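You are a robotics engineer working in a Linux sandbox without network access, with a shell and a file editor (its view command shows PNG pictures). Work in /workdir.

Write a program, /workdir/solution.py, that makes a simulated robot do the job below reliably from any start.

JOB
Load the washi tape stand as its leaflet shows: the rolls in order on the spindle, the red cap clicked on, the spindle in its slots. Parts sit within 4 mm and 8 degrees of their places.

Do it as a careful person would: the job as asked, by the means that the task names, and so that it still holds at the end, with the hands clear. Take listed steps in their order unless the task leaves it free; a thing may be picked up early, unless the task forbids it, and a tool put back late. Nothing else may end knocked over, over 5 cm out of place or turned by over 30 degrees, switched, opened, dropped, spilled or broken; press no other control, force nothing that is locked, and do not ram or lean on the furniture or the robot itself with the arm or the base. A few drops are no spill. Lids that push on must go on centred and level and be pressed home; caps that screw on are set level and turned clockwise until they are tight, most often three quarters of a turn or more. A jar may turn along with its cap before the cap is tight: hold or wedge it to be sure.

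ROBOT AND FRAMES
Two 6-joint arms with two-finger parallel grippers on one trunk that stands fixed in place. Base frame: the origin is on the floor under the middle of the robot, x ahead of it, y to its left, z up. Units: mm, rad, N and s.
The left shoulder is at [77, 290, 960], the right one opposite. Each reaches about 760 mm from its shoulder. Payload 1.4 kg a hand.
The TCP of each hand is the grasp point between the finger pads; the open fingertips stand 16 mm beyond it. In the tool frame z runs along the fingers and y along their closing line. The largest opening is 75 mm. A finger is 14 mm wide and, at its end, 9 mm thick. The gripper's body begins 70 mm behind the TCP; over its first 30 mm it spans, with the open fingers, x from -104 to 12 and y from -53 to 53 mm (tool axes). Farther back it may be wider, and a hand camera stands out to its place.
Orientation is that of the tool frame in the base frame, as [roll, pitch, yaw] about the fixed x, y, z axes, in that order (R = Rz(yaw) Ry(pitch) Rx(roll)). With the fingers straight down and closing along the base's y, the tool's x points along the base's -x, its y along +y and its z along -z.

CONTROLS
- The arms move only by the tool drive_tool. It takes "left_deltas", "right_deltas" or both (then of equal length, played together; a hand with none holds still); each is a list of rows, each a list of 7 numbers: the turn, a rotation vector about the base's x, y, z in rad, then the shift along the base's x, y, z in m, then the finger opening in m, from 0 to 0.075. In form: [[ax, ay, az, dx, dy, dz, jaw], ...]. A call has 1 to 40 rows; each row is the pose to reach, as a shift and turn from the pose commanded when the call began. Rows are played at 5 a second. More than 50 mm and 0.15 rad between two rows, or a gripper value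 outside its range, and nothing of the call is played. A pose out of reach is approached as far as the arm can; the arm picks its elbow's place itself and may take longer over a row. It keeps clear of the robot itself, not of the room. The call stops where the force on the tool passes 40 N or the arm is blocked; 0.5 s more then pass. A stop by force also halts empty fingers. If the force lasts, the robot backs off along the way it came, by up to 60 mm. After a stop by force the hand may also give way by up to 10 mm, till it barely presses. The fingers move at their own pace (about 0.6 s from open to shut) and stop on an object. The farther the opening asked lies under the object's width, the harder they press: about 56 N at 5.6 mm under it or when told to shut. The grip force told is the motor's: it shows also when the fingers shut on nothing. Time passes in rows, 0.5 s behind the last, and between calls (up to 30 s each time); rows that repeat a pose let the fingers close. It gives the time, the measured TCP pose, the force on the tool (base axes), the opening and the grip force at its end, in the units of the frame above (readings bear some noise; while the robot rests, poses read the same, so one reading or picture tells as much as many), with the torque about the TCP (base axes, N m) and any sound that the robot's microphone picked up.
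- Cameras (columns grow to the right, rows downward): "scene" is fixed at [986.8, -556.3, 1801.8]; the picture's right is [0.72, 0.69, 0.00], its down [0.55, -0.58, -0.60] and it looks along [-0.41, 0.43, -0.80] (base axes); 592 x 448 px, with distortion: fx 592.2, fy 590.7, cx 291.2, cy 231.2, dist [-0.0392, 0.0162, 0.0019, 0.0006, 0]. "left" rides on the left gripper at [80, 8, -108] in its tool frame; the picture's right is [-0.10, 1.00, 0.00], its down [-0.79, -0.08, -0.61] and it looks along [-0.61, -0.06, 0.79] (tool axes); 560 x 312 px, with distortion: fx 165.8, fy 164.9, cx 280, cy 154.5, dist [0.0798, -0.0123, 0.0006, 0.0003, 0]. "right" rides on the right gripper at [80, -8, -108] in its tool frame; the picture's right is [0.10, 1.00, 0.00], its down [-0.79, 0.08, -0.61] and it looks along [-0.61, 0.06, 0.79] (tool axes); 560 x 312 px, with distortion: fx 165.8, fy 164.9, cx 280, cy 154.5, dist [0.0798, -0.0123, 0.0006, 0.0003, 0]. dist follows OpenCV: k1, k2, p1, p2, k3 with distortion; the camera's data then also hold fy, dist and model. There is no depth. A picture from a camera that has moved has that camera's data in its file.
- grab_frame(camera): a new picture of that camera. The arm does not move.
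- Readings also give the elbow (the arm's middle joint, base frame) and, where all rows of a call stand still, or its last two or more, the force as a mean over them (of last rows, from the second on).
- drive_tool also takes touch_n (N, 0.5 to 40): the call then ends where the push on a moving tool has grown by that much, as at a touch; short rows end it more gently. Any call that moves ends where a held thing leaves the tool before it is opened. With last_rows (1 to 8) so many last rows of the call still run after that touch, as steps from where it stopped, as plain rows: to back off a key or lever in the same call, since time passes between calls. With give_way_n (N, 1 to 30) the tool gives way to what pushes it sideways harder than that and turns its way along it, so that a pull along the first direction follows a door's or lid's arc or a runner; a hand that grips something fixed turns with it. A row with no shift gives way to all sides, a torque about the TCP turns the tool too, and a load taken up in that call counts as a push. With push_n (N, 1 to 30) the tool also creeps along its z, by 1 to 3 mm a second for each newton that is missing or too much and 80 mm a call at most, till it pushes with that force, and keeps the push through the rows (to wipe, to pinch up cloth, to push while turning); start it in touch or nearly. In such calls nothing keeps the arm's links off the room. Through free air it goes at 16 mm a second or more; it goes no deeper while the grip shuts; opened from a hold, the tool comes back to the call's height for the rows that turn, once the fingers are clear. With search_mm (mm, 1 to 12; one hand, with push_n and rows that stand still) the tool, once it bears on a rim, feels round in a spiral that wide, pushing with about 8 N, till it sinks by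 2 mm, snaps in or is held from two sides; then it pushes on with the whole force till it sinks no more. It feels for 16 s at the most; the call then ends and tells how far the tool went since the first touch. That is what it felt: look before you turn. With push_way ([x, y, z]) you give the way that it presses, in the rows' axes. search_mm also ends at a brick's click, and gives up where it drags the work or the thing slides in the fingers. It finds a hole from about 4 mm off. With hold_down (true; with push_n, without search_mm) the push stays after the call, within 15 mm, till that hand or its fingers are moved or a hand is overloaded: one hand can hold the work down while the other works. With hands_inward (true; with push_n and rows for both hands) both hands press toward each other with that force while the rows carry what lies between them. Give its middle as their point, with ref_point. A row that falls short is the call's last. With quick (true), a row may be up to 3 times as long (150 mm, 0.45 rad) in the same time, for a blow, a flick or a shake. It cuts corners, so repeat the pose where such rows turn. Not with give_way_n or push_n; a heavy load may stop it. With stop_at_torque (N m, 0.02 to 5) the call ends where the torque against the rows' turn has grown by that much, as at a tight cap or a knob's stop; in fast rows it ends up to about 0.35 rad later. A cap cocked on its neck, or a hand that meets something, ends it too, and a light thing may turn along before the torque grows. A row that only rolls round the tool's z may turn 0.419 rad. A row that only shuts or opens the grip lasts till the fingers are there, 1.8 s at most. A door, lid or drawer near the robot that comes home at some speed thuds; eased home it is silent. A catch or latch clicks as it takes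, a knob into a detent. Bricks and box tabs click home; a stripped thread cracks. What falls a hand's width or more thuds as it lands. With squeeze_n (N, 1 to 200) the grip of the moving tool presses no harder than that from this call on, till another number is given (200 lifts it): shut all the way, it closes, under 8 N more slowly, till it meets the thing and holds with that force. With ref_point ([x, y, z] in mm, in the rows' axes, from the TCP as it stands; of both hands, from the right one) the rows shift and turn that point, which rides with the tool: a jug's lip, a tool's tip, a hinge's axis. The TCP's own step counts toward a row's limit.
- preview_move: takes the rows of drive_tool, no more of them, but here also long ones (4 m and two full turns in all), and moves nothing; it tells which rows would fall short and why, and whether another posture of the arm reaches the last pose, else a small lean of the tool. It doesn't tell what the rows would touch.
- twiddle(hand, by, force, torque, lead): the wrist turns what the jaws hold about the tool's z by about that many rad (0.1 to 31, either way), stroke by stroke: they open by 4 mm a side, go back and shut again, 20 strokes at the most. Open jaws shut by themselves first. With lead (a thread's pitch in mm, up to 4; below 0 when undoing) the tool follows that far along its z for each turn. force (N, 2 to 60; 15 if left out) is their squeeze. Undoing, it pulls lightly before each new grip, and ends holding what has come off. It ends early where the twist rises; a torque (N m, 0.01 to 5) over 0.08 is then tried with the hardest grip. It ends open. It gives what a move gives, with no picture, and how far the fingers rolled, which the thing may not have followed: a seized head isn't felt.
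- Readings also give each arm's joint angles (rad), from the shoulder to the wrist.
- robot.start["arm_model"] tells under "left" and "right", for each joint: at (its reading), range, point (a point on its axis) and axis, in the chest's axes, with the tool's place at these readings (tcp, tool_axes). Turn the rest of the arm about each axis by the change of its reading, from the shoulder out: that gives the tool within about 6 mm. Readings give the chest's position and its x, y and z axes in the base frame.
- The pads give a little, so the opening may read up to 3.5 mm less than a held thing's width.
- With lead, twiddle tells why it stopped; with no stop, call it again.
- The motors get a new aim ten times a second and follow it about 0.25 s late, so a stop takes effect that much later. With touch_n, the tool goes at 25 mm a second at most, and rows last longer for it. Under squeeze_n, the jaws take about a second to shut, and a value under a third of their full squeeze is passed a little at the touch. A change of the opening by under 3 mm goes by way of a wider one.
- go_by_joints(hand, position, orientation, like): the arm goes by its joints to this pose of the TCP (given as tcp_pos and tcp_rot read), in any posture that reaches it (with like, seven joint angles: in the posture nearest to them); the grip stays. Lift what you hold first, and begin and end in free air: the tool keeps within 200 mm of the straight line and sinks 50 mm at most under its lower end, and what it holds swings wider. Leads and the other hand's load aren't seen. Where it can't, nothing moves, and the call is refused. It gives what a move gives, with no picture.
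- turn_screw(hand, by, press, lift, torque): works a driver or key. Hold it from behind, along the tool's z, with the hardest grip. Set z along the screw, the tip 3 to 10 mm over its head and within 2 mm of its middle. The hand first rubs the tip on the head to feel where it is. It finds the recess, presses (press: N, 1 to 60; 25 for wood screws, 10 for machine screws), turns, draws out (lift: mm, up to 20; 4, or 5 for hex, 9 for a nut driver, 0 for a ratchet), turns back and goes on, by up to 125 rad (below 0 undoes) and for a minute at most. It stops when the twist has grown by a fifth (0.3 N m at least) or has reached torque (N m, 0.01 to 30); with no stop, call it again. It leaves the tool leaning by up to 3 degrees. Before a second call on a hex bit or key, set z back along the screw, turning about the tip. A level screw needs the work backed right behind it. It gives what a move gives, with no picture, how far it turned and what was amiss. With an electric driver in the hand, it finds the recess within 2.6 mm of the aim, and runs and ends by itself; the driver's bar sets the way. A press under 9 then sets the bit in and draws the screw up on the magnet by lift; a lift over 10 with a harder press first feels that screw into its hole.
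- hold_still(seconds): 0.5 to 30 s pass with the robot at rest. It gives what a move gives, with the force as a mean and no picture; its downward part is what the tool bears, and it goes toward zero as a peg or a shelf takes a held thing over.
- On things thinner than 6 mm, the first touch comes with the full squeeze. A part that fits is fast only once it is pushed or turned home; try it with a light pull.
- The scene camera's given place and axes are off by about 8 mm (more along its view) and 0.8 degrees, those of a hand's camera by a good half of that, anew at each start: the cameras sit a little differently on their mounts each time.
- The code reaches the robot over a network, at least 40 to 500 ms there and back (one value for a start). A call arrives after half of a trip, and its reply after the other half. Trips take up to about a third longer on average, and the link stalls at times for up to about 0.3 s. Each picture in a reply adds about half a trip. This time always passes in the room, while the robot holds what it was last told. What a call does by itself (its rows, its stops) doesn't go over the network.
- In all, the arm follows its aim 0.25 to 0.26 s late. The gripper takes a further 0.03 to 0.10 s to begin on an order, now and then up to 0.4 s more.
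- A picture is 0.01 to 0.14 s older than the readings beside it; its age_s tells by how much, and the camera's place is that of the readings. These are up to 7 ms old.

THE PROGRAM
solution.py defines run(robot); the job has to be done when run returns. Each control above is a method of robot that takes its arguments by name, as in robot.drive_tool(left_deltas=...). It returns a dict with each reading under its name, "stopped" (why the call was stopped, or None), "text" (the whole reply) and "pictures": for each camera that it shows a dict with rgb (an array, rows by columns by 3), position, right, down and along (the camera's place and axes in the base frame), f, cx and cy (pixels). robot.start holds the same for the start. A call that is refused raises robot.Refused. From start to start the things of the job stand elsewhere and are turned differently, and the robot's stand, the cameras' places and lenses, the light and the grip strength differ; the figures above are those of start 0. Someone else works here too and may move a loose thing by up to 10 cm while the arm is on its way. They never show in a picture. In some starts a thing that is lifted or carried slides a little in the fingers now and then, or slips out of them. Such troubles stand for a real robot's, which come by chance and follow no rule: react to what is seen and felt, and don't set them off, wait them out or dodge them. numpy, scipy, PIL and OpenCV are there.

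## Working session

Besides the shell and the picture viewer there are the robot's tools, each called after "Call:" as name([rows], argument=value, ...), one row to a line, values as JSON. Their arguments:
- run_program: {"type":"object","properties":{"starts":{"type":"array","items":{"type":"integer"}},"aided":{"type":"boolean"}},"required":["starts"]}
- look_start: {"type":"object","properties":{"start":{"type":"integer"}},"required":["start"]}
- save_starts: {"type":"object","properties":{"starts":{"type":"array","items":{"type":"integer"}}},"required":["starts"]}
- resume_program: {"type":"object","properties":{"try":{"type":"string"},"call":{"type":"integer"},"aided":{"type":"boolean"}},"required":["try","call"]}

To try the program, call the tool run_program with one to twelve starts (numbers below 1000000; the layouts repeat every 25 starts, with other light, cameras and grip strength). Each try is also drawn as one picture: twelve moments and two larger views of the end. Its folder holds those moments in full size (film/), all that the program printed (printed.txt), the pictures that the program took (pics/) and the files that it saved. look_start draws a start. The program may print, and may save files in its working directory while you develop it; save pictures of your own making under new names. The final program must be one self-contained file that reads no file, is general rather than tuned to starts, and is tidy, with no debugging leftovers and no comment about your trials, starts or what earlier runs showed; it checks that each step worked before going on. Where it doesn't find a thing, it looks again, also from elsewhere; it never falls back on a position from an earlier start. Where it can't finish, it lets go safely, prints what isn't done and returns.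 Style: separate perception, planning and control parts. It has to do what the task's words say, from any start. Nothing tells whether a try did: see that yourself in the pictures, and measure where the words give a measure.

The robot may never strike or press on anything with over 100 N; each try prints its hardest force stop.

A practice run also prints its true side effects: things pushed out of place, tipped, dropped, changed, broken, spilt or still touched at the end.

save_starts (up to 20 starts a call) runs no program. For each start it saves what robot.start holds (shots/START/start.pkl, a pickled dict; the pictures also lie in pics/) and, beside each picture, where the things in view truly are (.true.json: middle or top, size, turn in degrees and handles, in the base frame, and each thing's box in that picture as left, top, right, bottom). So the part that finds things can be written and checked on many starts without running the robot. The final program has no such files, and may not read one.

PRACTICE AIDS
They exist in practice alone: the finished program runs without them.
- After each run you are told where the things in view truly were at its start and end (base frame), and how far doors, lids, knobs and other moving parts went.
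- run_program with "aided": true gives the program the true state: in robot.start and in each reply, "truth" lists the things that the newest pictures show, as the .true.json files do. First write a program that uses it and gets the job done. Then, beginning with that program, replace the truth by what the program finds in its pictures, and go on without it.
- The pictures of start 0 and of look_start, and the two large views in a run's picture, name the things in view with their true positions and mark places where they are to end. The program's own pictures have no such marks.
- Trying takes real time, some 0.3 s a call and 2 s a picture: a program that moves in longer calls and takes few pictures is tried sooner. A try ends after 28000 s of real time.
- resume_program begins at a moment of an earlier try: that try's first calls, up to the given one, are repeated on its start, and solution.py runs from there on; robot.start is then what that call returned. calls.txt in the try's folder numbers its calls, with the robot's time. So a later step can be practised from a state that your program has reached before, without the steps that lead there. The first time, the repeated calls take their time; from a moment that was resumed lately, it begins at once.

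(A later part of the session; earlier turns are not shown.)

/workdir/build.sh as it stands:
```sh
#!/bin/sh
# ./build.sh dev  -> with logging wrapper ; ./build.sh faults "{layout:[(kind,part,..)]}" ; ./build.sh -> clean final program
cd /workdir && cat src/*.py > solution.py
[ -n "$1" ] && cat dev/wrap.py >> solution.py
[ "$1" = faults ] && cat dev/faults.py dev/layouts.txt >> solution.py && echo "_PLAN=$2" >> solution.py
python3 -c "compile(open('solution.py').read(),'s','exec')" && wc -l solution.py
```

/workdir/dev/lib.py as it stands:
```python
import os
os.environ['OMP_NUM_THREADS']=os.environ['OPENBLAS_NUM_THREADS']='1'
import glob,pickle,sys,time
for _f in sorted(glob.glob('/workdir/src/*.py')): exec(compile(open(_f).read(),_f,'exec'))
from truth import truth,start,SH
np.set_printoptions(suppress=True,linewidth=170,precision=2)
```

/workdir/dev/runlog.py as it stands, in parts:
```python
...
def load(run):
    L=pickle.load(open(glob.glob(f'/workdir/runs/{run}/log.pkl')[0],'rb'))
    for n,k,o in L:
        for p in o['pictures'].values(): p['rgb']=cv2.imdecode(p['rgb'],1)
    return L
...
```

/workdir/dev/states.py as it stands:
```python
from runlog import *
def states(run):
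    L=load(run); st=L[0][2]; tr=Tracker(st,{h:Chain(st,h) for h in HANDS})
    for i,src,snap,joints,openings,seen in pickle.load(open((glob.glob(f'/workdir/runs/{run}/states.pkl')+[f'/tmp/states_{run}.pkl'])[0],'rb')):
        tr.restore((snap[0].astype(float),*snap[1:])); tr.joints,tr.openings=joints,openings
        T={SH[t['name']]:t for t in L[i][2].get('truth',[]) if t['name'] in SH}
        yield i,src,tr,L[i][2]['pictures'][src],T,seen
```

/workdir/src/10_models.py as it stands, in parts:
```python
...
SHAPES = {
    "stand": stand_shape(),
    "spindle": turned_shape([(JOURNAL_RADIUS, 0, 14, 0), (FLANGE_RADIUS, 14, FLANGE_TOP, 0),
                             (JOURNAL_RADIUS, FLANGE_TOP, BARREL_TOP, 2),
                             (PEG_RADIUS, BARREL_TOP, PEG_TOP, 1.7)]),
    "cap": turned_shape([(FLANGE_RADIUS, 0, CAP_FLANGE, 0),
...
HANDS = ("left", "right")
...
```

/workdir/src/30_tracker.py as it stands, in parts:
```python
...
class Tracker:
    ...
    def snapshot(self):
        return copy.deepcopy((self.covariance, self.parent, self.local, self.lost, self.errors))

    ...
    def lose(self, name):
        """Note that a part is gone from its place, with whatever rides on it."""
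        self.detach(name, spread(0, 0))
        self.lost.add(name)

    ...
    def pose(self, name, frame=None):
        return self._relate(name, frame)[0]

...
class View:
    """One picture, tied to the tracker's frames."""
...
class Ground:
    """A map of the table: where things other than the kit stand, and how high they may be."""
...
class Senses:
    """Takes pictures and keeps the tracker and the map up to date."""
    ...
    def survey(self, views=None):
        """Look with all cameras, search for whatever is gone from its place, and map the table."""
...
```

```bash
cd /workdir/dev && cat runlog.py && cat > t_slots.py <<'EOF'
from states import *
# the spindle is declared lost after the final look: does survey find it again in the slots?
for run in sys.argv[1:]:
    L=load(run); last={}
    for i,src,tr,pic,T,seen in states(run): last[src]=pic; keep=(tr.snapshot(),dict(tr.joints),dict(tr.openings))
    se=Senses.__new__(Senses); se.tracker=tr; se.ground=Ground(); se.displaced=set()
    # need mounts: they are in the snapshot
    was=tr.pose('spindle','stand'); tr.lose('spindle'); t=time.time()
    se.survey([View(tr,s,last[s]) for s in ('scene',*HANDS) if s in last])
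    print(run,'lost',tr.lost,'parents',{k:v for k,v in tr.parent.items() if k in SHAPES},(tr.pose('spindle','stand')-was)[:3,3],round(time.time()-t,1))
EOF
python3 t_slots.py 035_start224 035_start40077
```

```text
from lib import *
def load(run):
    L=pickle.load(open(glob.glob(f'/workdir/runs/{run}/log.pkl')[0],'rb'))
    for n,k,o in L:
        for p in o['pictures'].values(): p['rgb']=cv2.imdecode(p['rgb'],1)
    return L
def moves(L):
    """yield (index, hand, q before, aims, q after)"""
    st=L[0][2]; ch={h:Chain(st,h) for h in HANDS}; cmd={h:pose_from_reading(st,h) for h in HANDS}; q={h:ch[h].rest for h in HANDS}
    for i,(n,k,o) in enumerate(L):
        if n!='drive_tool': continue
        for h in HANDS:
            if h+'_deltas' not in k: continue
            r=np.array(k[h+'_deltas']); P=rigid(cmd[h][:3,3]+r[:,3:6]*1000,Rotation.from_rotvec(r[:,:3]).as_matrix()@cmd[h][:3,:3]); cmd[h]=P[-1]
            aims=ch[h].solve(P)[0]; after=ch[h].solve(pose_from_reading(o,h),aims[-1])[0]
            yield i,h,q[h],aims,after,o; q[h]=after
035_start224 lost set() parents {'stand': None, 'spindle': 'stand', 'cap': 'spindle', 'yellow': 'spindle', 'teal': 'spindle', 'pink': 'spindle', 'blue': 'spindle'} [ 0.8  -0.99 -2.04] 3.9
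035_start40077 lost set() parents {'stand': None, 'spindle': 'stand', 'cap': 'spindle', 'yellow': 'spindle', 'teal': 'spindle', 'pink': 'spindle', 'blue': 'spindle'} [ 0.04 -0.24 -0.31] 3.7
```

```bash
cd /workdir && ./build.sh faults "{1:[('drop','spindle',0.1)],3:[('drop','spindle',0.95)],5:[('drop','spindle',0.9)],8:[('drop','spindle',0.05)],12:[('drop','spindle',0.97)],14:[('drop','cap',0.95)],16:[('drop','blue',0.9)],19:[('drop','spindle',0.5)]}"
```

```text
2542 solution.py
```

Call:
run_program(starts=[3001,3003,3005,3008,3012,3014,3016,3019], aided=true)

```text
start 3001: the program ran to its end; ended at 496 s after 180 calls; force stops 0; side effects: none; picture: runs/036_start3001/film.png
truly, at the start (base frame, mm): tape stand middle [477.0, -5.0, 761.0], turned 13.0 degrees; tape spindle middle [453.0, 179.0, 783.0], turned 52.0 degrees; yellow washi tape roll middle [531.0, 105.0, 737.0], turned -133.0 degrees; teal washi tape roll middle [553.0, -135.0, 742.0], turned 77.0 degrees; pink washi tape roll middle [622.0, 12.0, 737.0], turned 117.0 degrees; blue washi tape roll middle [391.0, 120.0, 740.0], turned -97.0 degrees; spindle cap middle [417.0, 252.0, 739.0], turned -104.0 degrees; carousel knob middle [636.0, -205.0, 743.0], turned -45.0 degrees
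truly, at the end (base frame, mm): tape stand middle [477.0, -5.0, 761.0], turned 13.0 degrees; tape spindle middle [480.0, -5.0, 776.0], turned -77.0 degrees; yellow washi tape roll middle [507.0, 2.0, 775.0], turned -76.0 degrees; teal washi tape roll middle [486.0, -4.0, 775.0], turned -76.0 degrees; pink washi tape roll middle [466.0, -9.0, 775.0], turned -77.0 degrees; blue washi tape roll middle [449.0, -13.0, 775.0], turned 103.0 degrees; spindle cap middle [431.0, -17.0, 776.0], turned -77.0 degrees
Setback: the left arm did not get there: injected drop
Done: the rolls and the cap are on the spindle, and it lies in the stand.
calls 181 pics 72 real 1045 cpu 200 t 493.3

start 3003: the program ran to its end; ended at 408 s after 165 calls; force stops 0; side effects: none; picture: runs/036_start3003/film.png
truly, at the start (base frame, mm): tape stand middle [525.0, 16.0, 761.0], turned -44.0 degrees; tape spindle middle [502.0, 186.0, 783.0], turned -69.0 degrees; yellow washi tape roll middle [405.0, 209.0, 737.0], turned -1.0 degrees; teal washi tape roll middle [383.0, 42.0, 742.0], turned 175.0 degrees; pink washi tape roll middle [326.0, 107.0, 737.0], turned 78.0 degrees; blue washi tape roll middle [261.0, 186.0, 740.0], turned 77.0 degrees; spindle cap middle [341.0, 260.0, 739.0], turned -136.0 degrees; carousel knob middle [601.0, -170.0, 743.0], turned -45.0 degrees; tape stand leaflet middle [653.0, 333.0, 863.0], turned -45.0 degrees; bearing ring middle [654.0, -230.0, 734.0], turned -45.0 degrees; carousel turntable middle [728.0, -71.0, 786.0], turned -25.0 degrees
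truly, at the end (base frame, mm): tape stand middle [525.0, 16.0, 761.0], turned -44.0 degrees; tape spindle middle [527.0, 14.0, 776.0], turned 46.0 degrees; yellow washi tape roll middle [546.0, -5.0, 775.0], turned 46.0 degrees; teal washi tape roll middle [532.0, 9.0, 775.0], turned 46.0 degrees; pink washi tape roll middle [517.0, 24.0, 775.0], turned -134.0 degrees; blue washi tape roll middle [505.0, 36.0, 775.0], turned -134.0 degrees; spindle cap middle [491.0, 49.0, 776.0], turned 46.0 degrees; tape stand leaflet middle [653.0, 333.0, 863.0], turned -45.0 degrees
Setback: the cap moved
Setback: the left arm did not get there: injected drop
Done: the rolls and the cap are on the spindle, and it lies in the stand.
calls 166 pics 62 real 713 cpu 114 t 406.4

start 3005: the program ran to its end; ended at 390 s after 158 calls; force stops 0; side effects: none; picture: runs/036_start3005/film.png
truly, at the start (base frame, mm): tape stand middle [464.0, 260.0, 761.0], turned 147.0 degrees; tape spindle middle [495.0, -61.0, 783.0], turned -127.0 degrees; yellow washi tape roll middle [475.0, 43.0, 737.0], turned 77.0 degrees; teal washi tape roll middle [564.0, 11.0, 742.0], turned -162.0 degrees; pink washi tape roll middle [675.0, 63.0, 737.0], turned 100.0 degrees; blue washi tape roll middle [565.0, 143.0, 740.0], turned -109.0 degrees; spindle cap middle [393.0, 17.0, 739.0], turned -104.0 degrees
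truly, at the end (base frame, mm): tape stand middle [464.0, 260.0, 761.0], turned 147.0 degrees; tape spindle middle [468.0, 257.0, 776.0], turned 57.0 degrees; yellow washi tape roll middle [491.0, 242.0, 775.0], turned -123.0 degrees; teal washi tape roll middle [474.0, 253.0, 775.0], turned 56.0 degrees; pink washi tape roll middle [457.0, 264.0, 775.0], turned -124.0 degrees; blue washi tape roll middle [443.0, 274.0, 775.0], turned 56.0 degrees; spindle cap middle [425.0, 285.0, 776.0], turned 57.0 degrees
Setback: the left arm did not get there: injected drop
Done: the rolls and the cap are on the spindle, and it lies in the stand.
calls 159 pics 57 real 666 cpu 98 t 388.4

start 3008: the program ran to its end; ended at 458 s after 186 calls; force stops 0; side effects: none; picture: runs/036_start3008/film.png
truly, at the start (base frame, mm): tape stand middle [513.0, 42.0, 761.0], turned -126.0 degrees; tape spindle middle [340.0, 42.0, 783.0], turned -16.0 degrees; yellow washi tape roll middle [606.0, -2.0, 737.0], turned 164.0 degrees; teal washi tape roll middle [448.0, -109.0, 742.0], turned 150.0 degrees; pink washi tape roll middle [524.0, -149.0, 737.0], turned -144.0 degrees; blue washi tape roll middle [433.0, 126.0, 740.0], turned -179.0 degrees; spindle cap middle [542.0, 181.0, 739.0], turned 26.0 degrees; tape stand leaflet middle [743.0, 207.0, 863.0], turned -50.0 degrees
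truly, at the end (base frame, mm): tape stand middle [513.0, 42.0, 761.0], turned -126.0 degrees; tape spindle middle [514.0, 44.0, 776.0], turned -36.0 degrees; yellow washi tape roll middle [530.0, 66.0, 775.0], turned 144.0 degrees; teal washi tape roll middle [518.0, 49.0, 775.0], turned 145.0 degrees; pink washi tape roll middle [506.0, 32.0, 775.0], turned -36.0 degrees; blue washi tape roll middle [496.0, 18.0, 775.0], turned 144.0 degrees; spindle cap middle [485.0, 2.0, 776.0], turned -36.0 degrees
Setback: the right arm did not get there: injected drop
Done: the rolls and the cap are on the spindle, and it lies in the stand.
calls 187 pics 73 real 1003 cpu 213 t 456.7

start 3012: the program ran to its end; ended at 349 s after 166 calls; force stops 0; side effects: none; picture: runs/036_start3012/film.png
truly, at the start (base frame, mm): tape stand middle [481.0, -42.0, 761.0], turned -45.0 degrees; tape spindle middle [371.0, 80.0, 783.0], turned 100.0 degrees; yellow washi tape roll middle [645.0, -55.0, 737.0], turned 106.0 degrees; teal washi tape roll middle [586.0, -116.0, 742.0], turned -157.0 degrees; pink washi tape roll middle [522.0, 184.0, 737.0], turned 108.0 degrees; blue washi tape roll middle [567.0, 78.0, 740.0], turned -30.0 degrees; spindle cap middle [444.0, -137.0, 739.0], turned -100.0 degrees; carousel knob middle [636.0, -276.0, 743.0], turned -45.0 degrees; tape stand leaflet middle [734.0, 213.0, 863.0], turned -50.0 degrees
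truly, at the end (base frame, mm): tape stand middle [481.0, -42.0, 761.0], turned -45.0 degrees; tape spindle middle [483.0, -44.0, 776.0], turned -135.0 degrees; yellow washi tape roll middle [503.0, -64.0, 775.0], turned -135.0 degrees; teal washi tape roll middle [489.0, -49.0, 775.0], turned -135.0 degrees; pink washi tape roll middle [475.0, -35.0, 775.0], turned -136.0 degrees; blue washi tape roll middle [461.0, -22.0, 775.0], turned 45.0 degrees; spindle cap middle [448.0, -8.0, 776.0], turned 45.0 degrees
Setback: the left arm did not get there: stopped in row 6 (left hand): the held thing left the tool; the commanded pose is now the measured one
Setback: the left arm did not get there: injected drop
Done: the rolls and the cap are on the spindle, and it lies in the stand.
calls 167 pics 66 real 637 cpu 110 t 347.8

start 3014: the program ran to its end; ended at 626 s after 260 calls; force stops 0; side effects: none; picture: runs/036_start3014/film.png
truly, at the start (base frame, mm): tape stand middle [505.0, 150.0, 761.0], turned 22.0 degrees; tape spindle middle [622.0, 316.0, 783.0], turned 165.0 degrees; yellow washi tape roll middle [406.0, -131.0, 737.0], turned -48.0 degrees; teal washi tape roll middle [380.0, 244.0, 742.0], turned -125.0 degrees; pink washi tape roll middle [467.0, 37.0, 737.0], turned 175.0 degrees; blue washi tape roll middle [602.0, -24.0, 740.0], turned -28.0 degrees; spindle cap middle [387.0, 170.0, 739.0], turned -171.0 degrees; yellow pen cup middle [420.0, -532.0, 774.0], turned -98.0 degrees; carousel foot middle [480.0, -410.0, 805.0], turned -90.0 degrees; blue pen cup middle [427.0, -635.0, 762.0], turned 5.0 degrees; bearing ring middle [400.0, -275.0, 734.0], turned -90.0 degrees; teal pen cup middle [589.0,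 -538.0, 768.0], turned 82.0 degrees; red pen cup middle [579.0, -632.0, 780.0], turned -80.0 degrees; carousel knob middle [405.0, -195.0, 743.0], turned -90.0 degrees; carousel turntable middle [565.0, -215.0, 786.0], turned -70.0 degrees
truly, at the end (base frame, mm): tape stand middle [505.0, 150.0, 761.0], turned 22.0 degrees; tape spindle middle [507.0, 151.0, 776.0], turned -68.0 degrees; yellow washi tape roll middle [533.0, 162.0, 775.0], turned 112.0 degrees; teal washi tape roll middle [513.0, 154.0, 775.0], turned 113.0 degrees; pink washi tape roll middle [494.0, 146.0, 775.0], turned 112.0 degrees; blue washi tape roll middle [478.0, 139.0, 775.0], turned -68.0 degrees; spindle cap middle [461.0, 132.0, 776.0], turned 112.0 degrees; bearing ring middle [400.0, -275.0, 734.0], turned -90.0 degrees; carousel knob middle [405.0, -195.0, 743.0], turned -90.0 degrees; yellow pen cup middle [420.0, -532.0, 774.0], turned -98.0 degrees; carousel foot middle [480.0, -410.0, 805.0], turned -90.0 degrees; carousel turntable middle [565.0, -215.0, 786.0], turned -70.0 degrees
Setback: the yellow moved
Setback: the left arm did not get there: injected drop
Setback: the cap is turned only halfway up
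Done: the rolls and the cap are on the spindle, and it lies in the stand.
calls 261 pics 104 real 1120 cpu 196 t 625.0

start 3016: the program ran to its end; ended at 406 s after 176 calls; force stops 0; side effects: none; picture: runs/036_start3016/film.png
truly, at the start (base frame, mm): tape stand middle [596.0, 31.0, 761.0], turned 178.0 degrees; tape spindle middle [394.0, 75.0, 783.0], turned 89.0 degrees; yellow washi tape roll middle [347.0, -34.0, 737.0], turned -29.0 degrees; teal washi tape roll middle [468.0, -60.0, 742.0], turned 36.0 degrees; pink washi tape roll middle [497.0, 112.0, 737.0], turned 148.0 degrees; blue washi tape roll middle [362.0, 155.0, 740.0], turned 146.0 degrees; spindle cap middle [278.0, 80.0, 739.0], turned -86.0 degrees; carousel knob middle [636.0, -276.0, 743.0], turned -45.0 degrees; tape stand leaflet middle [761.0, 178.0, 863.0], turned -43.0 degrees
truly, at the end (base frame, mm): tape stand middle [596.0, 31.0, 761.0], turned 178.0 degrees; tape spindle middle [598.0, 32.0, 776.0], turned 88.0 degrees; yellow washi tape roll middle [625.0, 30.0, 775.0], turned -92.0 degrees; teal washi tape roll middle [604.0, 31.0, 775.0], turned 88.0 degrees; pink washi tape roll middle [584.0, 32.0, 775.0], turned 88.0 degrees; blue washi tape roll middle [566.0, 33.0, 775.0], turned -92.0 degrees; spindle cap middle [547.0, 33.0, 776.0], turned -92.0 degrees
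Setback: the left arm did not get there: injected drop
Done: the rolls and the cap are on the spindle, and it lies in the stand.
calls 177 pics 71 real 743 cpu 124 t 404.4

start 3019: the program ran to its end; ended at 428 s after 196 calls; force stops 0; side effects: none; picture: runs/036_start3019/film.png
truly, at the start (base frame, mm): tape stand middle [353.0, -72.0, 761.0], turned 101.0 degrees; tape spindle middle [335.0, 90.0, 783.0], turned -40.0 degrees; yellow washi tape roll middle [473.0, -115.0, 737.0], turned 157.0 degrees; teal washi tape roll middle [599.0, -61.0, 742.0], turned -26.0 degrees; pink washi tape roll middle [660.0, 80.0, 737.0], turned 98.0 degrees; blue washi tape roll middle [466.0, 2.0, 740.0], turned -97.0 degrees; spindle cap middle [539.0, 73.0, 739.0], turned -94.0 degrees; tape stand leaflet middle [565.0, 320.0, 863.0], turned 4.0 degrees
truly, at the end (base frame, mm): tape stand middle [353.0, -72.0, 761.0], turned 101.0 degrees; tape spindle middle [353.0, -75.0, 776.0], turned 11.0 degrees; yellow washi tape roll middle [358.0, -103.0, 775.0], turned -169.0 degrees; teal washi tape roll middle [354.0, -82.0, 775.0], turned 11.0 degrees; pink washi tape roll middle [351.0, -63.0, 775.0], turned 10.0 degrees; blue washi tape roll middle [348.0, -45.0, 775.0], turned 12.0 degrees; spindle cap middle [344.0, -26.0, 776.0], turned 21.0 degrees; tape stand leaflet middle [565.0, 320.0, 863.0], turned 4.0 degrees
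Setback: the left arm did not get there: injected drop
Done: the rolls and the cap are on the spindle, and it lies in the stand.
calls 197 pics 76 real 881 cpu 196 t 427.5
```

```bash
cd /workdir; cat src/00_geometry.py src/20_vision.py
```

```text
"""Load the washi tape stand: four rolls and the cap on the spindle, the spindle in the slots.

Parts of this file: geometry, perception, planning, control, the job.
Lengths are in mm and angles in rad. A pose is a 4 x 4 matrix; a twist is a shift
followed by a rotation vector, both in the axes of the pose that it changes.
"""
import contextlib
import copy
import itertools

import cv2
import numpy as np
from scipy.spatial import ConvexHull
from scipy.spatial.transform import Rotation

# ======================================================================================
# Geometry
# ======================================================================================

X, Y, UP = np.eye(3)
TABLE_Z = 730.0
DEG = np.pi / 180


def unit(v):
    return v / np.maximum(np.linalg.norm(v, axis=-1, keepdims=True), 1e-12)


def skew(v):
    return np.array([[0, -v[2], v[1]], [v[2], 0, -v[0]], [-v[1], v[0], 0]])


def turn(rotvec):
    return cv2.Rodrigues(np.array(rotvec, float))[0]


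def turns(axis, angles):
    """A stack of rotations about one axis."""
    cross, angles = skew(axis), np.asarray(angles, float)[..., None, None]
    return np.eye(3) + np.sin(angles) * cross + (1 - np.cos(angles)) * cross @ cross


def rotvec_of(rotation):
    flat = Rotation.from_matrix(rotation.reshape(-1, 3, 3)).as_rotvec()
    return flat.reshape(rotation.shape[:-1])


def rigid(position=(0, 0, 0), rotation=np.eye(3)):
    stack = np.broadcast_shapes(np.shape(position)[:-1], np.shape(rotation)[:-2])
    pose = np.zeros(stack + (4, 4))
    pose[..., :3, :3], pose[..., :3, 3], pose[..., 3, 3] = rotation, position, 1
    return pose


def inverse(pose):
    back = pose[..., :3, :3].swapaxes(-1, -2)
    return rigid(-(back @ pose[..., :3, 3:])[..., 0], back)


def carry(pose, points):
    """A point, or a list of points, moved by a pose or by each of a stack of poses."""
    points = np.asarray(points, float)
    origin = pose[..., :3, 3] if points.ndim == 1 else pose[..., None, :3, 3]
    return points @ pose[..., :3, :3].swapaxes(-1, -2) + origin


def nudge(pose, twist):
    return pose @ rigid(twist[:3], turn(twist[3:]))


def twist_between(a, b):
    step = inverse(a) @ b
    return np.r_[step[:3, 3], rotvec_of(step[:3, :3])]


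def adjoint(pose):
    rotation = pose[:3, :3]
    return np.block([[rotation, skew(pose[:3, 3]) @ rotation], [np.zeros((3, 3)), rotation]])


def shifted(pose, shift):
    return rigid(pose[..., :3, 3] + shift, pose[..., :3, :3])


def on_table(x, y, yaw=0.0):
    return rigid((x, y, TABLE_Z), turn(yaw * UP))


def swing(a, b):
    """The smallest rotation that takes direction a to direction b."""
    axis = np.cross(a, b)
    if np.linalg.norm(axis) < 1e-9:
        axis = 1e-9 * np.cross(a, np.eye(3)[np.abs(a).argmin()])
    return turn(unit(axis) * np.arctan2(np.linalg.norm(axis), a @ b))


def angle_between(a, b):
    return np.arccos(np.clip(unit(a) @ unit(b), -1, 1))


def box_corners(xs, ys, zs):
    return np.array(list(itertools.product(xs, ys, zs)), float)


def ring(radius, z, count):
    angles = np.arange(count) * 2 * np.pi / count
    return np.column_stack([radius * np.cos(angles), radius * np.sin(angles), np.full(count, z)])


class Convex:
    """The convex hull of some corners."""

    def __init__(self, corners):
        self.corners = np.array(corners, float)
        self.hull = ConvexHull(self.corners)
        planes = self.hull.equations
        self.planes = planes[np.unique(planes.round(4), axis=0, return_index=True)[1]]

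    def crossing(self, origin, rays):
        """How far along each ray it enters and leaves; it misses where that is out of order."""
        slope = self.planes[:, :3] @ rays.T
        slope[np.abs(slope) < 1e-9] = 1e-9
        reach = -(self.planes[:, :3] @ origin + self.planes[:, 3])[:, None] / slope
        return (np.where(slope < 0, reach, 0).max(axis=0),
                np.where(slope > 0, reach, np.inf).min(axis=0))

    def distance(self, points):
        """A lower bound of each point's distance; negative inside."""
        return (points @ self.planes[:, :3].T + self.planes[:, 3]).max(axis=-1)

    def skin(self, spacing):
        """Points that cover the surface."""
        points = []
        for triangle in self.corners[self.hull.simplices]:
            n = int(np.ceil(np.linalg.norm(triangle - triangle[[1, 2, 0]], axis=1).max() / spacing))
            shares = [(i, j, n - i - j) for i in range(n + 1) for j in range(n + 1 - i)]
            points.append(np.array(shares) @ triangle / n)
        points = np.vstack([self.corners] + points)
        keep = np.unique((points / (0.8 * spacing)).round(), axis=0, return_index=True)[1]
        return points[np.union1d(keep, np.arange(len(self.corners)))]


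class Shape:
    """Convex pieces, each with an optional cut-out, and the edges that can form an outline."""

    def __init__(self, pieces, lines=(), barrels=(), hollow=False):
        self.pieces = pieces
        self.barrels = barrels
        self.hollow = hollow
        self.corners = np.vstack([solid.corners for solid, _ in pieces])
        self.middle = (self.corners.min(axis=0) + self.corners.max(axis=0)) / 2
        self.radius = np.linalg.norm(self.corners - self.middle, axis=1).max()
        self.lines = [self._sample(line) for line in lines]

    @staticmethod
    def _sample(line, spacing=2.5):
        """Points along a polyline, and the piece of line that each stands for."""
        points, steps = [], []
        for a, b in zip(line[:-1], line[1:]):
            n = max(1, round(np.linalg.norm(b - a) / spacing))
            points.append(a + (np.arange(n)[:, None] + 0.5) / n * (b - a))
            steps.append(np.tile((b - a) / n, (n, 1)))
        return np.vstack(points), np.vstack(steps)

    def edges(self, eye):
        """The sampled edges, with the flanks of round parts as they are seen from eye."""
        samples = list(self.lines)
        for radius, low, high in self.barrels:
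            opening = np.arccos(min(1.0, radius / max(np.hypot(eye[0], eye[1]), 1e-6)))
            for angle in np.arctan2(eye[1], eye[0]) + np.array([-opening, opening]):
                x, y = radius * np.cos(angle), radius * np.sin(angle)
                samples.append(self._sample(np.array([[x, y, low], [x, y, high]])))
        return np.vstack([s[0] for s in samples]), np.vstack([s[1] for s in samples])

    def trace(self, origin, rays):
        """The depth along each ray, and whether it meets the shape's own colour there."""
        depth = np.full(len(rays), np.inf)
        coloured = np.zeros(len(rays), bool)
        for solid, cut in self.pieces:
            near, far = solid.crossing(origin, rays)
            through = np.zeros(len(rays), bool)
            if cut is not None:
                cut_near, cut_far = cut.crossing(origin, rays)
                through = (cut_near <= near) & (near < cut_far)
                near = np.where(through, cut_far, near)
            first = (near < far) & (near < depth)
            depth[first] = near[first]
            coloured[first] = ~(through & self.hollow)[first]
        return depth, coloured

    def distance(self, points):
        return np.min([solid.distance(points) for solid, _ in self.pieces], axis=0)


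def closed(points):
    return np.vstack([points, points[:1]])


def turned_shape(steps, bore=None):
    """A round part about its z axis, from steps of (radius, low, high, chamfer at the top)."""
    pieces, lines, barrels = [], [], []
    cut = None
    if bore:
        top = steps[-1][2]
        cut = Convex(np.vstack([ring(bore, -1, 24), ring(bore, top + 1, 24)]))
        lines += [closed(ring(bore, z, 40)) for z in (0, top)]
    for radius, low, high, chamfer in steps:
        rims = [(radius, low), (radius, high - chamfer)]
        if chamfer:
            rims.append((radius - chamfer, high))
        pieces.append((Convex(np.vstack([ring(r, z, 24) for r, z in rims])), cut))
        lines += [closed(ring(r, z, 48)) for r, z in rims]
        barrels.append((radius, low, high - chamfer))
    return Shape(pieces, lines, barrels, hollow=bool(bore))


def solid_shape(*corner_sets):
    return Shape([(Convex(corners), None) for corners in corner_sets])


# ======================================================================================
# Perception: what one picture tells about one thing
# ======================================================================================

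class Colour:
    """A colour as hue and saturation in the plane of (log R/G, log G/B), grey at its origin.
    A dark one stands out by its shade too. Blur makes its edges show so many pixels inset."""

    def __init__(self, hue, saturation, spread, shade=0.0, inset=0.0):
        self.hue, self.saturation, self.spread = hue * DEG, saturation, spread * DEG
        self.inset = inset
        red, blue = saturation * np.cos(self.hue), -saturation * np.sin(self.hue)
        rgb = np.exp([red, 0.0, blue])
        self.weights = (unit(rgb - rgb.mean()) + shade / np.sqrt(3)).astype(np.float32)

    def likeness(self, picture, window):
        """For each pixel, from 0 to 1, how well it fits the colour."""
        off = (picture.hue[window] - self.hue + np.pi) % (2 * np.pi) - np.pi
        strength = np.clip((picture.saturation[window] / self.saturation - 0.25) / 0.35, 0, 1)
        return (strength / (1 + (off / self.spread) ** 4)).astype(np.float32)

    def contrast(self, picture):
        """A one-channel picture in which a thing of this colour is brighter than its ground."""
        return picture.rgb @ self.weights


class Varnished(Colour):
    """A dark brown that pales to a reddish grey where it mirrors the light."""

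    def likeness(self, picture, window):
        green, saturation = picture.rgb[window][..., 1], picture.saturation[window]
        pale = np.clip(np.minimum.reduce([(green - 35) / 10, (95 - green) / 15,
                                          (0.28 - saturation) / 0.06]), 0, 1)
        return np.maximum(super().likeness(picture, window),
                          pale * Colour(12, 0.14, 28).likeness(picture, window))


class Black:
    """The colour of the fingers."""

    inset = 0.0

    def likeness(self, picture, window):
        return np.clip((85 - picture.rgb[window].max(axis=2)) / 30, 0, 1)

    def contrast(self, picture):
        return -picture.rgb.mean(axis=2)


COLOURS = {
    "stand": Varnished(34, 0.30, 15, shade=-0.3, inset=0.3), "spindle": Colour(58, 0.34, 10),
    "cap": Colour(6, 0.85, 11, inset=0.3), "yellow": Colour(81, 0.68, 10),
    "teal": Colour(178, 0.78, 22), "pink": Colour(-24, 0.35, 16), "blue": Colour(-113, 0.50, 20),
}
CAP_AGAINST_ROLLS = Colour(6, 0.85, 11, inset=-0.5)
WHOLE = (slice(None), slice(None))


class Picture:
    """A white-balanced picture with its lens."""

    _ray_maps = {}

    def __init__(self, data):
        rgb = np.asarray(data["rgb"], np.float32)
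        self.height, self.width = rgb.shape[:2]
        self.focal = np.array([data["f"], data.get("fy", data["f"])])
        self.centre = np.array([data["cx"], data["cy"]])
        self.dist = np.array(data.get("dist", np.zeros(5)), float)
        axes = np.column_stack([data["right"], data["down"], data["along"]])
        self.given_pose = rigid(data["position"], Rotation.from_matrix(axes).as_matrix())

        lit = rgb[rgb.max(axis=2) >= np.percentile(rgb.max(axis=2), 40)] + 4
        self.rgb = rgb / np.median(lit / lit[:, 1:2], axis=0) * (120 / np.median(lit[:, 1]))
        self.rgb = self.rgb.astype(np.float32)
        logs = np.log(cv2.GaussianBlur(self.rgb, (0, 0), 0.6) + 5)
        red, yellow = logs[..., 0] - logs[..., 1], logs[..., 1] - logs[..., 2]
        self.hue, self.saturation = np.arctan2(yellow, red), np.hypot(red, yellow)
        self.rays = self._ray_map()

    def _ray_map(self):
        key = (self.width, self.height, *self.focal, *self.centre, *self.dist)
        if key not in self._ray_maps:
            pixels = np.dstack(np.meshgrid(np.arange(self.width), np.arange(self.height)))
            flat = (pixels - self.centre) / self.focal
            goal = flat.copy()
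            for _ in range(20):
                flat += 0.8 * (goal - self._distort(flat))
            self._ray_maps[key] = unit(np.dstack([flat, np.ones(flat.shape[:2])]))
        return self._ray_maps[key]

    def _distort(self, flat):
        k1, k2, p1, p2, k3 = self.dist
        x, y = flat[..., 0], flat[..., 1]
        r = np.minimum(x * x + y * y, 4.0)
        gain = 1 + r * (k1 + r * (k2 + r * k3))
        return np.stack([x * gain + 2 * p1 * x * y + p2 * (r + 2 * x * x),
                         y * gain + 2 * p2 * x * y + p1 * (r + 2 * y * y)], axis=-1)

    def project(self, points):
        """Pixels of points in the camera's axes; those behind it land far outside."""
        flat = points[..., :2] / np.maximum(points[..., 2:], 1e-3)
        return self._distort(np.clip(flat, -5, 5)) * self.focal + self.centre

    def project_slope(self, points):
        """How the pixels move with the points: n x 2 x 3."""
        pixels = self.project(points)
        return np.stack([(self.project(points + 0.01 * axis) - pixels) / 0.01
                         for axis in np.eye(3)], axis=-1)

    def contains(self, pixels, border=0):
        size = np.array([self.width, self.height])
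        return np.all((pixels >= border) & (pixels <= size - 1 - border), axis=-1)

    def window(self, shape, pose, border=0):
        """The part of the picture that a shape at this pose can cover, as two slices."""
        corners = carry(pose, shape.corners)
        size = np.array([self.width, self.height])
        if corners[:, 2].max() < 5:
            return slice(0, 0), slice(0, 0)
        pixels = self.project(corners)
        low = np.clip(np.floor(pixels.min(axis=0)) - border - 2, 0, size).astype(int)
        high = np.clip(np.ceil(pixels.max(axis=0)) + border + 3, 0, size).astype(int)
        return slice(low[1], high[1]), slice(low[0], high[0])

    def render(self, shape, pose, window):
        """The depth and the coloured pixels of a shape within a window."""
        rays = self.rays[window]
        depth, coloured = shape.trace(inverse(pose)[:3, 3], rays.reshape(-1, 3) @ pose[:3, :3])
        return depth.reshape(rays.shape[:2]), coloured.reshape(rays.shape[:2])

    def cover(self, solids, window):
        """A depth picture of some (shape, pose) pairs, filled in within a window."""
        depth = np.full((self.height, self.width), np.inf)
        for shape, pose in solids:
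            part = tuple(slice(max(a.start, b.start), min(a.stop, b.stop))
                         for a, b in zip(window, self.window(shape, pose)))
            if depth[part].size:
                depth[part] = np.minimum(depth[part], self.render(shape, pose, part)[0])
        return depth


def sample(image, pixels):
    pixels = np.atleast_2d(pixels).astype(np.float32)
    if pixels.ndim == 2:
        return sample(image, pixels[:, None])[:, 0]
    return cv2.remap(image, pixels[..., 0], pixels[..., 1], cv2.INTER_CUBIC,
                     borderMode=cv2.BORDER_REPLICATE)


def outline(picture, shape, pose, cover):
    """The visible border of a shape's colour: points in the shape's axes, their pixels,
    outward normals in the picture, lengths in pixels, and slopes of pixel by point.
    cover is the depth picture of everything else."""
    eye = inverse(pose)[:3, 3]
    points, steps = shape.edges(eye)
    seen = carry(pose, points)
    pixels = picture.project(seen)
    keep = picture.contains(pixels, 3) & (seen[:, 2] > 10)
    points, steps, seen, pixels = points[keep], steps[keep], seen[keep], pixels[keep]
    slopes = picture.project_slope(seen) @ pose[:3, :3]
    along = np.einsum("nij,nj->ni", slopes, steps)
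    normals = unit(np.column_stack([along[:, 1], -along[:, 0]]))

    sight = points - eye
    distance = np.linalg.norm(sight, axis=1)
    across = unit(np.cross(sight, steps))
    across *= np.sign(np.einsum("ni,nij,nj->n", normals, slopes, across))[:, None]
    depth_a, colour_a = shape.trace(eye, unit(sight + 0.15 * across))
    depth_b, colour_b = shape.trace(eye, unit(sight - 0.45 * across))
    depth_c, colour_c = shape.trace(eye, unit(sight - 0.15 * across))
    depth_d, colour_d = shape.trace(eye, unit(sight + 0.45 * across))
    forward = colour_b & ~colour_a & (np.minimum(depth_a, depth_b) > distance - 6)
    backward = colour_d & ~colour_c & (np.minimum(depth_c, depth_d) > distance - 6)
    normals[backward] *= -1
    keep = forward ^ backward
    for offset in (-2, 0, 2):
        column, row = (pixels + offset * normals).round().astype(int).T
        keep &= cover[row, column] > distance - 3
    lengths = np.linalg.norm(along, axis=1)
    return points[keep], pixels[keep], normals[keep], lengths[keep], slopes[keep]


def find_edges(contrast, pixels, normals, reach):
    """How far along each normal the contrast falls off, and how steeply."""
    offsets = np.arange(-reach - 1, reach + 1.01, 0.25)
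    probes = pixels[:, None] + offsets[None, :, None] * normals[:, None]
    beside = normals[:, None, ::-1] * (0.8, -0.8)
    profile = sum(sample(contrast, probes + side * beside) for side in (-1, 0, 1)) / 3
    fall, offsets = (profile[:, :-6] - profile[:, 6:]) / 1.5, offsets[3:-3]
    peaks = (fall[:, 1:-1] >= fall[:, :-2]) & (fall[:, 1:-1] > fall[:, 2:])
    merit = peaks * fall[:, 1:-1] * np.exp(-(offsets[1:-1] / reach) ** 2)
    rows, best = np.arange(len(pixels)), merit.argmax(axis=1) + 1
    before, peak, after = (fall[rows, best + i] for i in (-1, 0, 1))
    between = 0.5 * (before - after) / np.minimum(before - 2 * peak + after, -1e-6)
    found = merit.max(axis=1) > 0
    return np.where(found, offsets[best] + 0.25 * between, 0), np.where(found, peak, 0)


class Match:
    """A shape fitted to a picture, starting from a pose in the camera's axes and its covariance.

    pose is the result. information and gradient tell what the edges say about a twist from it.
    in_view is the share of the shape that nothing known hides, and sight points at the middle
    of that share. quality runs from 0 to 1."""

    def __init__(self, picture, shape, colour, pose, covariance, solids):
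        self.picture, self.shape, self.colour = picture, shape, colour
        self.expected, self.covariance, self.pose = pose, covariance, pose
        self.in_view = self.quality = self.pixels = 0.0
        self.information, self.gradient = np.zeros((6, 6)), np.zeros(6)
        self.sight = middle = carry(pose, shape.middle)
        self.distance = np.linalg.norm(middle)
        if middle[2] < 0.3 * self.distance:
            return
        self.gate = int(min(60, 3 + 3.5 * np.sqrt(np.linalg.eigvalsh(self._pixel_spread()[1])[-1])))
        self.cover = picture.cover(solids, picture.window(shape, pose, self.gate + 8))
        self._judge_colour()

    def _pixel_spread(self):
        """How the shape's middle moves in the picture with a twist, and its covariance there."""
        middle = carry(self.pose, self.shape.middle)
        slope = self.picture.project_slope(middle[None])[0] @ self.pose[:3, :3]
        slope = np.hstack([slope, -slope @ skew(self.shape.middle)])
        return slope, slope @ self.covariance @ slope.T + np.eye(2)

    def _judge_colour(self):
        """How much more of the colour there is inside the outline than round it."""
        window = self.picture.window(self.shape, self.pose, 6)
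        if not self.cover[window].size:
            self.in_view = self.pixels = 0.0
            return 0.0
        depth, coloured = self.picture.render(self.shape, self.pose, window)
        inside = coloured & (self.cover[window] > depth - 2)
        self.pixels = inside.sum()
        framed = self.picture.contains(self.picture.project(carry(self.pose, self.shape.corners)))
        self.in_view = framed.mean() * self.pixels / max(1, coloured.sum())
        if self.pixels < 12:
            return 0.0
        self.sight = self.picture.rays[window][inside].mean(axis=0)
        away = cv2.distanceTransform((~coloured).astype(np.uint8), cv2.DIST_L2, 3)
        around = (away > 1.5) & (away < 6) & np.isinf(self.cover[window])
        likeness = self.colour.likeness(self.picture, window)
        return likeness[inside].mean() - likeness[around].sum() / (around.sum() + 10)

    def slide(self):
        """Move the shape onto the patch of its colour that fits best within the gate."""
        window = self.picture.window(self.shape, self.pose, self.gate)
        if not self.cover[window].size:
            return 0.0
        depth, coloured = self.picture.render(self.shape, self.pose, window)
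        if coloured.sum() < 12:
            return 0.0
        rows, columns = np.nonzero(coloured)
        box = slice(rows.min(), rows.max() + 1), slice(columns.min(), columns.max() + 1)
        front = np.where(coloured, depth, np.median(depth[coloured])) - 2
        evidence = ((self.colour.likeness(self.picture, window) - 0.35)
                    * (self.cover[window] > front))
        evidence = np.pad(evidence.astype(np.float32), self.gate)
        evidence = evidence[box[0].start:box[0].stop + 2 * self.gate,
                            box[1].start:box[1].stop + 2 * self.gate]
        scores = cv2.matchTemplate(evidence, coloured[box].astype(np.float32), cv2.TM_CCORR)
        scores /= max(self.pixels, 0.3 * coloured.sum())
        steps = np.arange(-self.gate, self.gate + 1)
        shifts = np.dstack(np.meshgrid(steps, steps))
        tightness = np.linalg.inv(self._pixel_spread()[1])
        scores -= 0.006 * np.einsum("rci,ij,rcj->rc", shifts, tightness, shifts)
        self._shift(shifts.reshape(-1, 2)[scores.argmax()])
        return scores.max()

    def slide_by_edges(self):
        """Move the shape to where the contrast across its outline is greatest within the gate."""
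        _, pixels, normals, _, _ = outline(self.picture, self.shape, self.pose, self.cover)
        contrast = self.colour.contrast(self.picture)
        steps = np.arange(-self.gate, self.gate + 1)
        shifts = np.dstack(np.meshgrid(steps, steps)).reshape(-1, 1, 2)
        fall = (sample(contrast, shifts + pixels - 1.5 * normals)
                - sample(contrast, shifts + pixels + 1.5 * normals))
        self._shift(shifts[np.clip(fall, -40, 40).sum(axis=1).argmax(), 0])

    def _shift(self, shift):
        slope, spread = self._pixel_spread()
        self.pose = nudge(self.pose, self.covariance @ slope.T @ np.linalg.solve(spread, shift))

    def refine(self, reaches=(5, 4, 3, 2, 2)):
        """Fit the outline to the picture's edges."""
        contrast, support = self.colour.contrast(self.picture), 0.0
        for reach in reaches:
            points, pixels, normals, lengths, slopes = outline(
                self.picture, self.shape, self.pose, self.cover)
            if len(points) < 8:
                return self
            offsets, strengths = find_edges(contrast, pixels - self.colour.inset * normals,
                                            normals, reach)
            sharp = np.clip(strengths / max(np.percentile(strengths, 75), 1e-3), 0, 1) ** 2
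            weights = (np.minimum(lengths, 2.5) / 2 * sharp * (strengths > 1.5)
                       / (1 + (4 * offsets / reach) ** 2) ** 2 / 0.4 ** 2)
            support = np.average((strengths > 1.5) & (np.abs(offsets) < 1.0), weights=lengths)
            self._weigh(points, normals, slopes, offsets, weights)
            known = twist_between(self.expected, self.pose)
            gain = self.covariance @ np.linalg.inv(np.eye(6) + self.information @ self.covariance)
            step = gain @ (self.gradient + self.information @ known) - known
            self.pose = nudge(self.pose, step)
            self.gradient = self.gradient - self.information @ step
        self.quality = max(0.0, self._judge_colour()) * support
        return self

    def _weigh(self, points, normals, slopes, offsets, weights):
        """The normal equations, less what a swollen or shifted outline could explain as well."""
        pull = np.einsum("ni,nij->nj", normals, slopes)
        rows = np.column_stack([pull, np.cross(points, pull), np.ones(len(points)), normals])
        swell = np.hypot(0.15, 0.15 * self.picture.focal[0] / self.distance)
        normal = rows.T @ (rows * weights[:, None])
        normal[6:, 6:] += np.diag(1 / np.array([swell, 0.2, 0.2]) ** 2)
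        gradient = rows.T @ (weights * offsets)
        share = normal[:6, 6:] @ np.linalg.inv(normal[6:, 6:])
        self.information = normal[:6, :6] - share @ normal[6:, :6]
        self.gradient = gradient[:6] - share @ gradient[6:]

    def fit(self):
        if self.pixels >= 12:
            self.slide()
            self.refine()
        return self

    def good(self):
        return self.quality > 0.35 and self.in_view > 0.15

    def conspicuous(self):
        """Whether the shape could hardly be overlooked if it were there."""
        return self.in_view > 0.4 and self.pixels > 60
```

```bash
cd /workdir && for r in 3003 3005 3012 3019; do echo == $r; grep -A14 "FAULT" runs/036_start$r/trace.txt | cut -c1-200; done
```

```text
== 3003
[155] FAULT drop spindle [557. -18. 847.]
[156]    ODD drive_tool None {'heard': 'thud'}
[156]   jaw 62 61.7
[157]   jaw 0 0.0
[157] SETBACK the left arm did not get there: injected drop
[161]   look scene sp80 ye96 te98!0.1 st79
[161]   retry left ['cap', 'stand']
[161]   look left  ye0!0.1 te32!0.6 pi31!0.5 bl28!0.6 ca35 st53
[161]   look right sp43!0.1 ye68 te73 pi63 bl44 ca0!0.3 st61
[161] SURVEY st(514, 21, 761) lost 
[162]   travel left 2 [ 240.  314. 1018.] miss [ 0.4 -1.1  2.7] [ 0.5 -0.8 -0.5] F [-0.8, -0.1, -0.7]
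[165]   look scene st69 sp76 ca70 ye88 te94 pi89 bl82
[165]   look left  st73 ca48!0.1
[165]   look right st60 sp44!0.1 ca0!0.3 ye70 te73 pi66 bl45
== 3005
[148] FAULT drop spindle [509. 252. 847.]
[149]   jaw 62 62.0
[150]   jaw 0 0.0
[150] SETBACK the left arm did not get there: injected drop
[154]   look scene sp69 ye80 te87 pi62 bl69 ca56 st73
[154]   look left  ye50 te83 pi84 bl69 ca95 st75
[154]   look right te3!0.1 pi72 bl56 ca27!0.4 st54
[154] SURVEY st(462, 280, 761) lost 
[155]   travel left 2 [ 240.  315. 1017.] miss [0.1 0.1 2.1] [ 0.  -0.7 -0.1] F [-1.7, -0.8, -1.7]
[158]   look scene st69 sp70 ca52 ye81 te87 pi62 bl68
[158]   look left  st61 sp10!0.1 ca83 ye55 te74 pi55 bl53
[158]   look right st51 ca28!0.4 te0!0.2 pi69 bl55
== 3012
[156] FAULT drop spindle [514. -77. 844.]
[157]   jaw 63 62.4
[158]   jaw 0 0.0
[158] SETBACK the left arm did not get there: injected drop
[162]   look scene sp69 ye85 te85 pi72 bl79 ca65!0.1 st79
[162]   look left  ye0!0.2 te61 pi73 bl66 ca95 st76
[162]   look right sp51!0.1 ye70 te90 st64
[162] SURVEY st(474, -36, 761) lost 
[163]   travel left 2 [ 240.  314. 1018.] miss [-0.3 -1.5  3. ] [-0.2 -1.  -0.1] F [-0.4, -0.6, -0.1]
[166]   look scene st78 sp72 ca65!0.1 ye83 te86 pi71 bl79
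[166]   look left  st63 ca88 te0!0.1 pi0!0.1 bl15!0.4
[166]   look right st68 sp41!0.1 ye71 te91
== 3019
[157] FAULT drop spindle [343. -30. 830.]
[158]    ODD drive_tool None {'heard': 'thud'}
[158]   jaw 62 62.5
[159]   jaw 0 0.0
[159] SETBACK the left arm did not get there: injected drop
[163]   look scene sp1!0.1 ye0!0.8 te0!0.9 pi0!0.8 bl0!0.8 ca0!0.7 st94
[163]   look left  sp1!0.4 ye0!0.5 te0!0.5 pi0!0.3 bl0!0.5 st92
[163]   look right ye0!0.3 te0!0.3 bl0!0.4 ca0!0.7 st82
[163]   find spindle True [305.  25. 754.] tilt 91
[163] SURVEY st(352, -80, 761) sp(322, 75, 753)/91 lost 
[163] PLAN spindle pick 0.5 left -60 [305.  25. 754.] [305.  25. 754.] 
[164]   travel left 2 [321.  77. 822.] miss [-0.1  0.9 -0.4] [ 0.6 -0.3  0.2] F [-0.1, 0.3, 0.5]
[165]   look left  st87 ca96 ye40 te91 pi67 bl80
[167]   settle miss [ 0.3 -0.2 -0.8] [ 0.1 -0.1  0. ] F [-0.3, 0.3, -0.1]
[168]   look left  st79 ca96 ye24!0.1 te83 pi65 bl77
```

```bash
cd /workdir && ./build.sh && python3 -m pyflakes solution.py 2>/dev/null; grep -n -i -E "truth|debug|trial|start [0-9]|open\(|pickle" solution.py; md5sum solution.py; cp solution.py solution_clean_v2.py.txt
```

```text
2420 solution.py
b5b373934da920ebb95835520885a951  solution.py
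```

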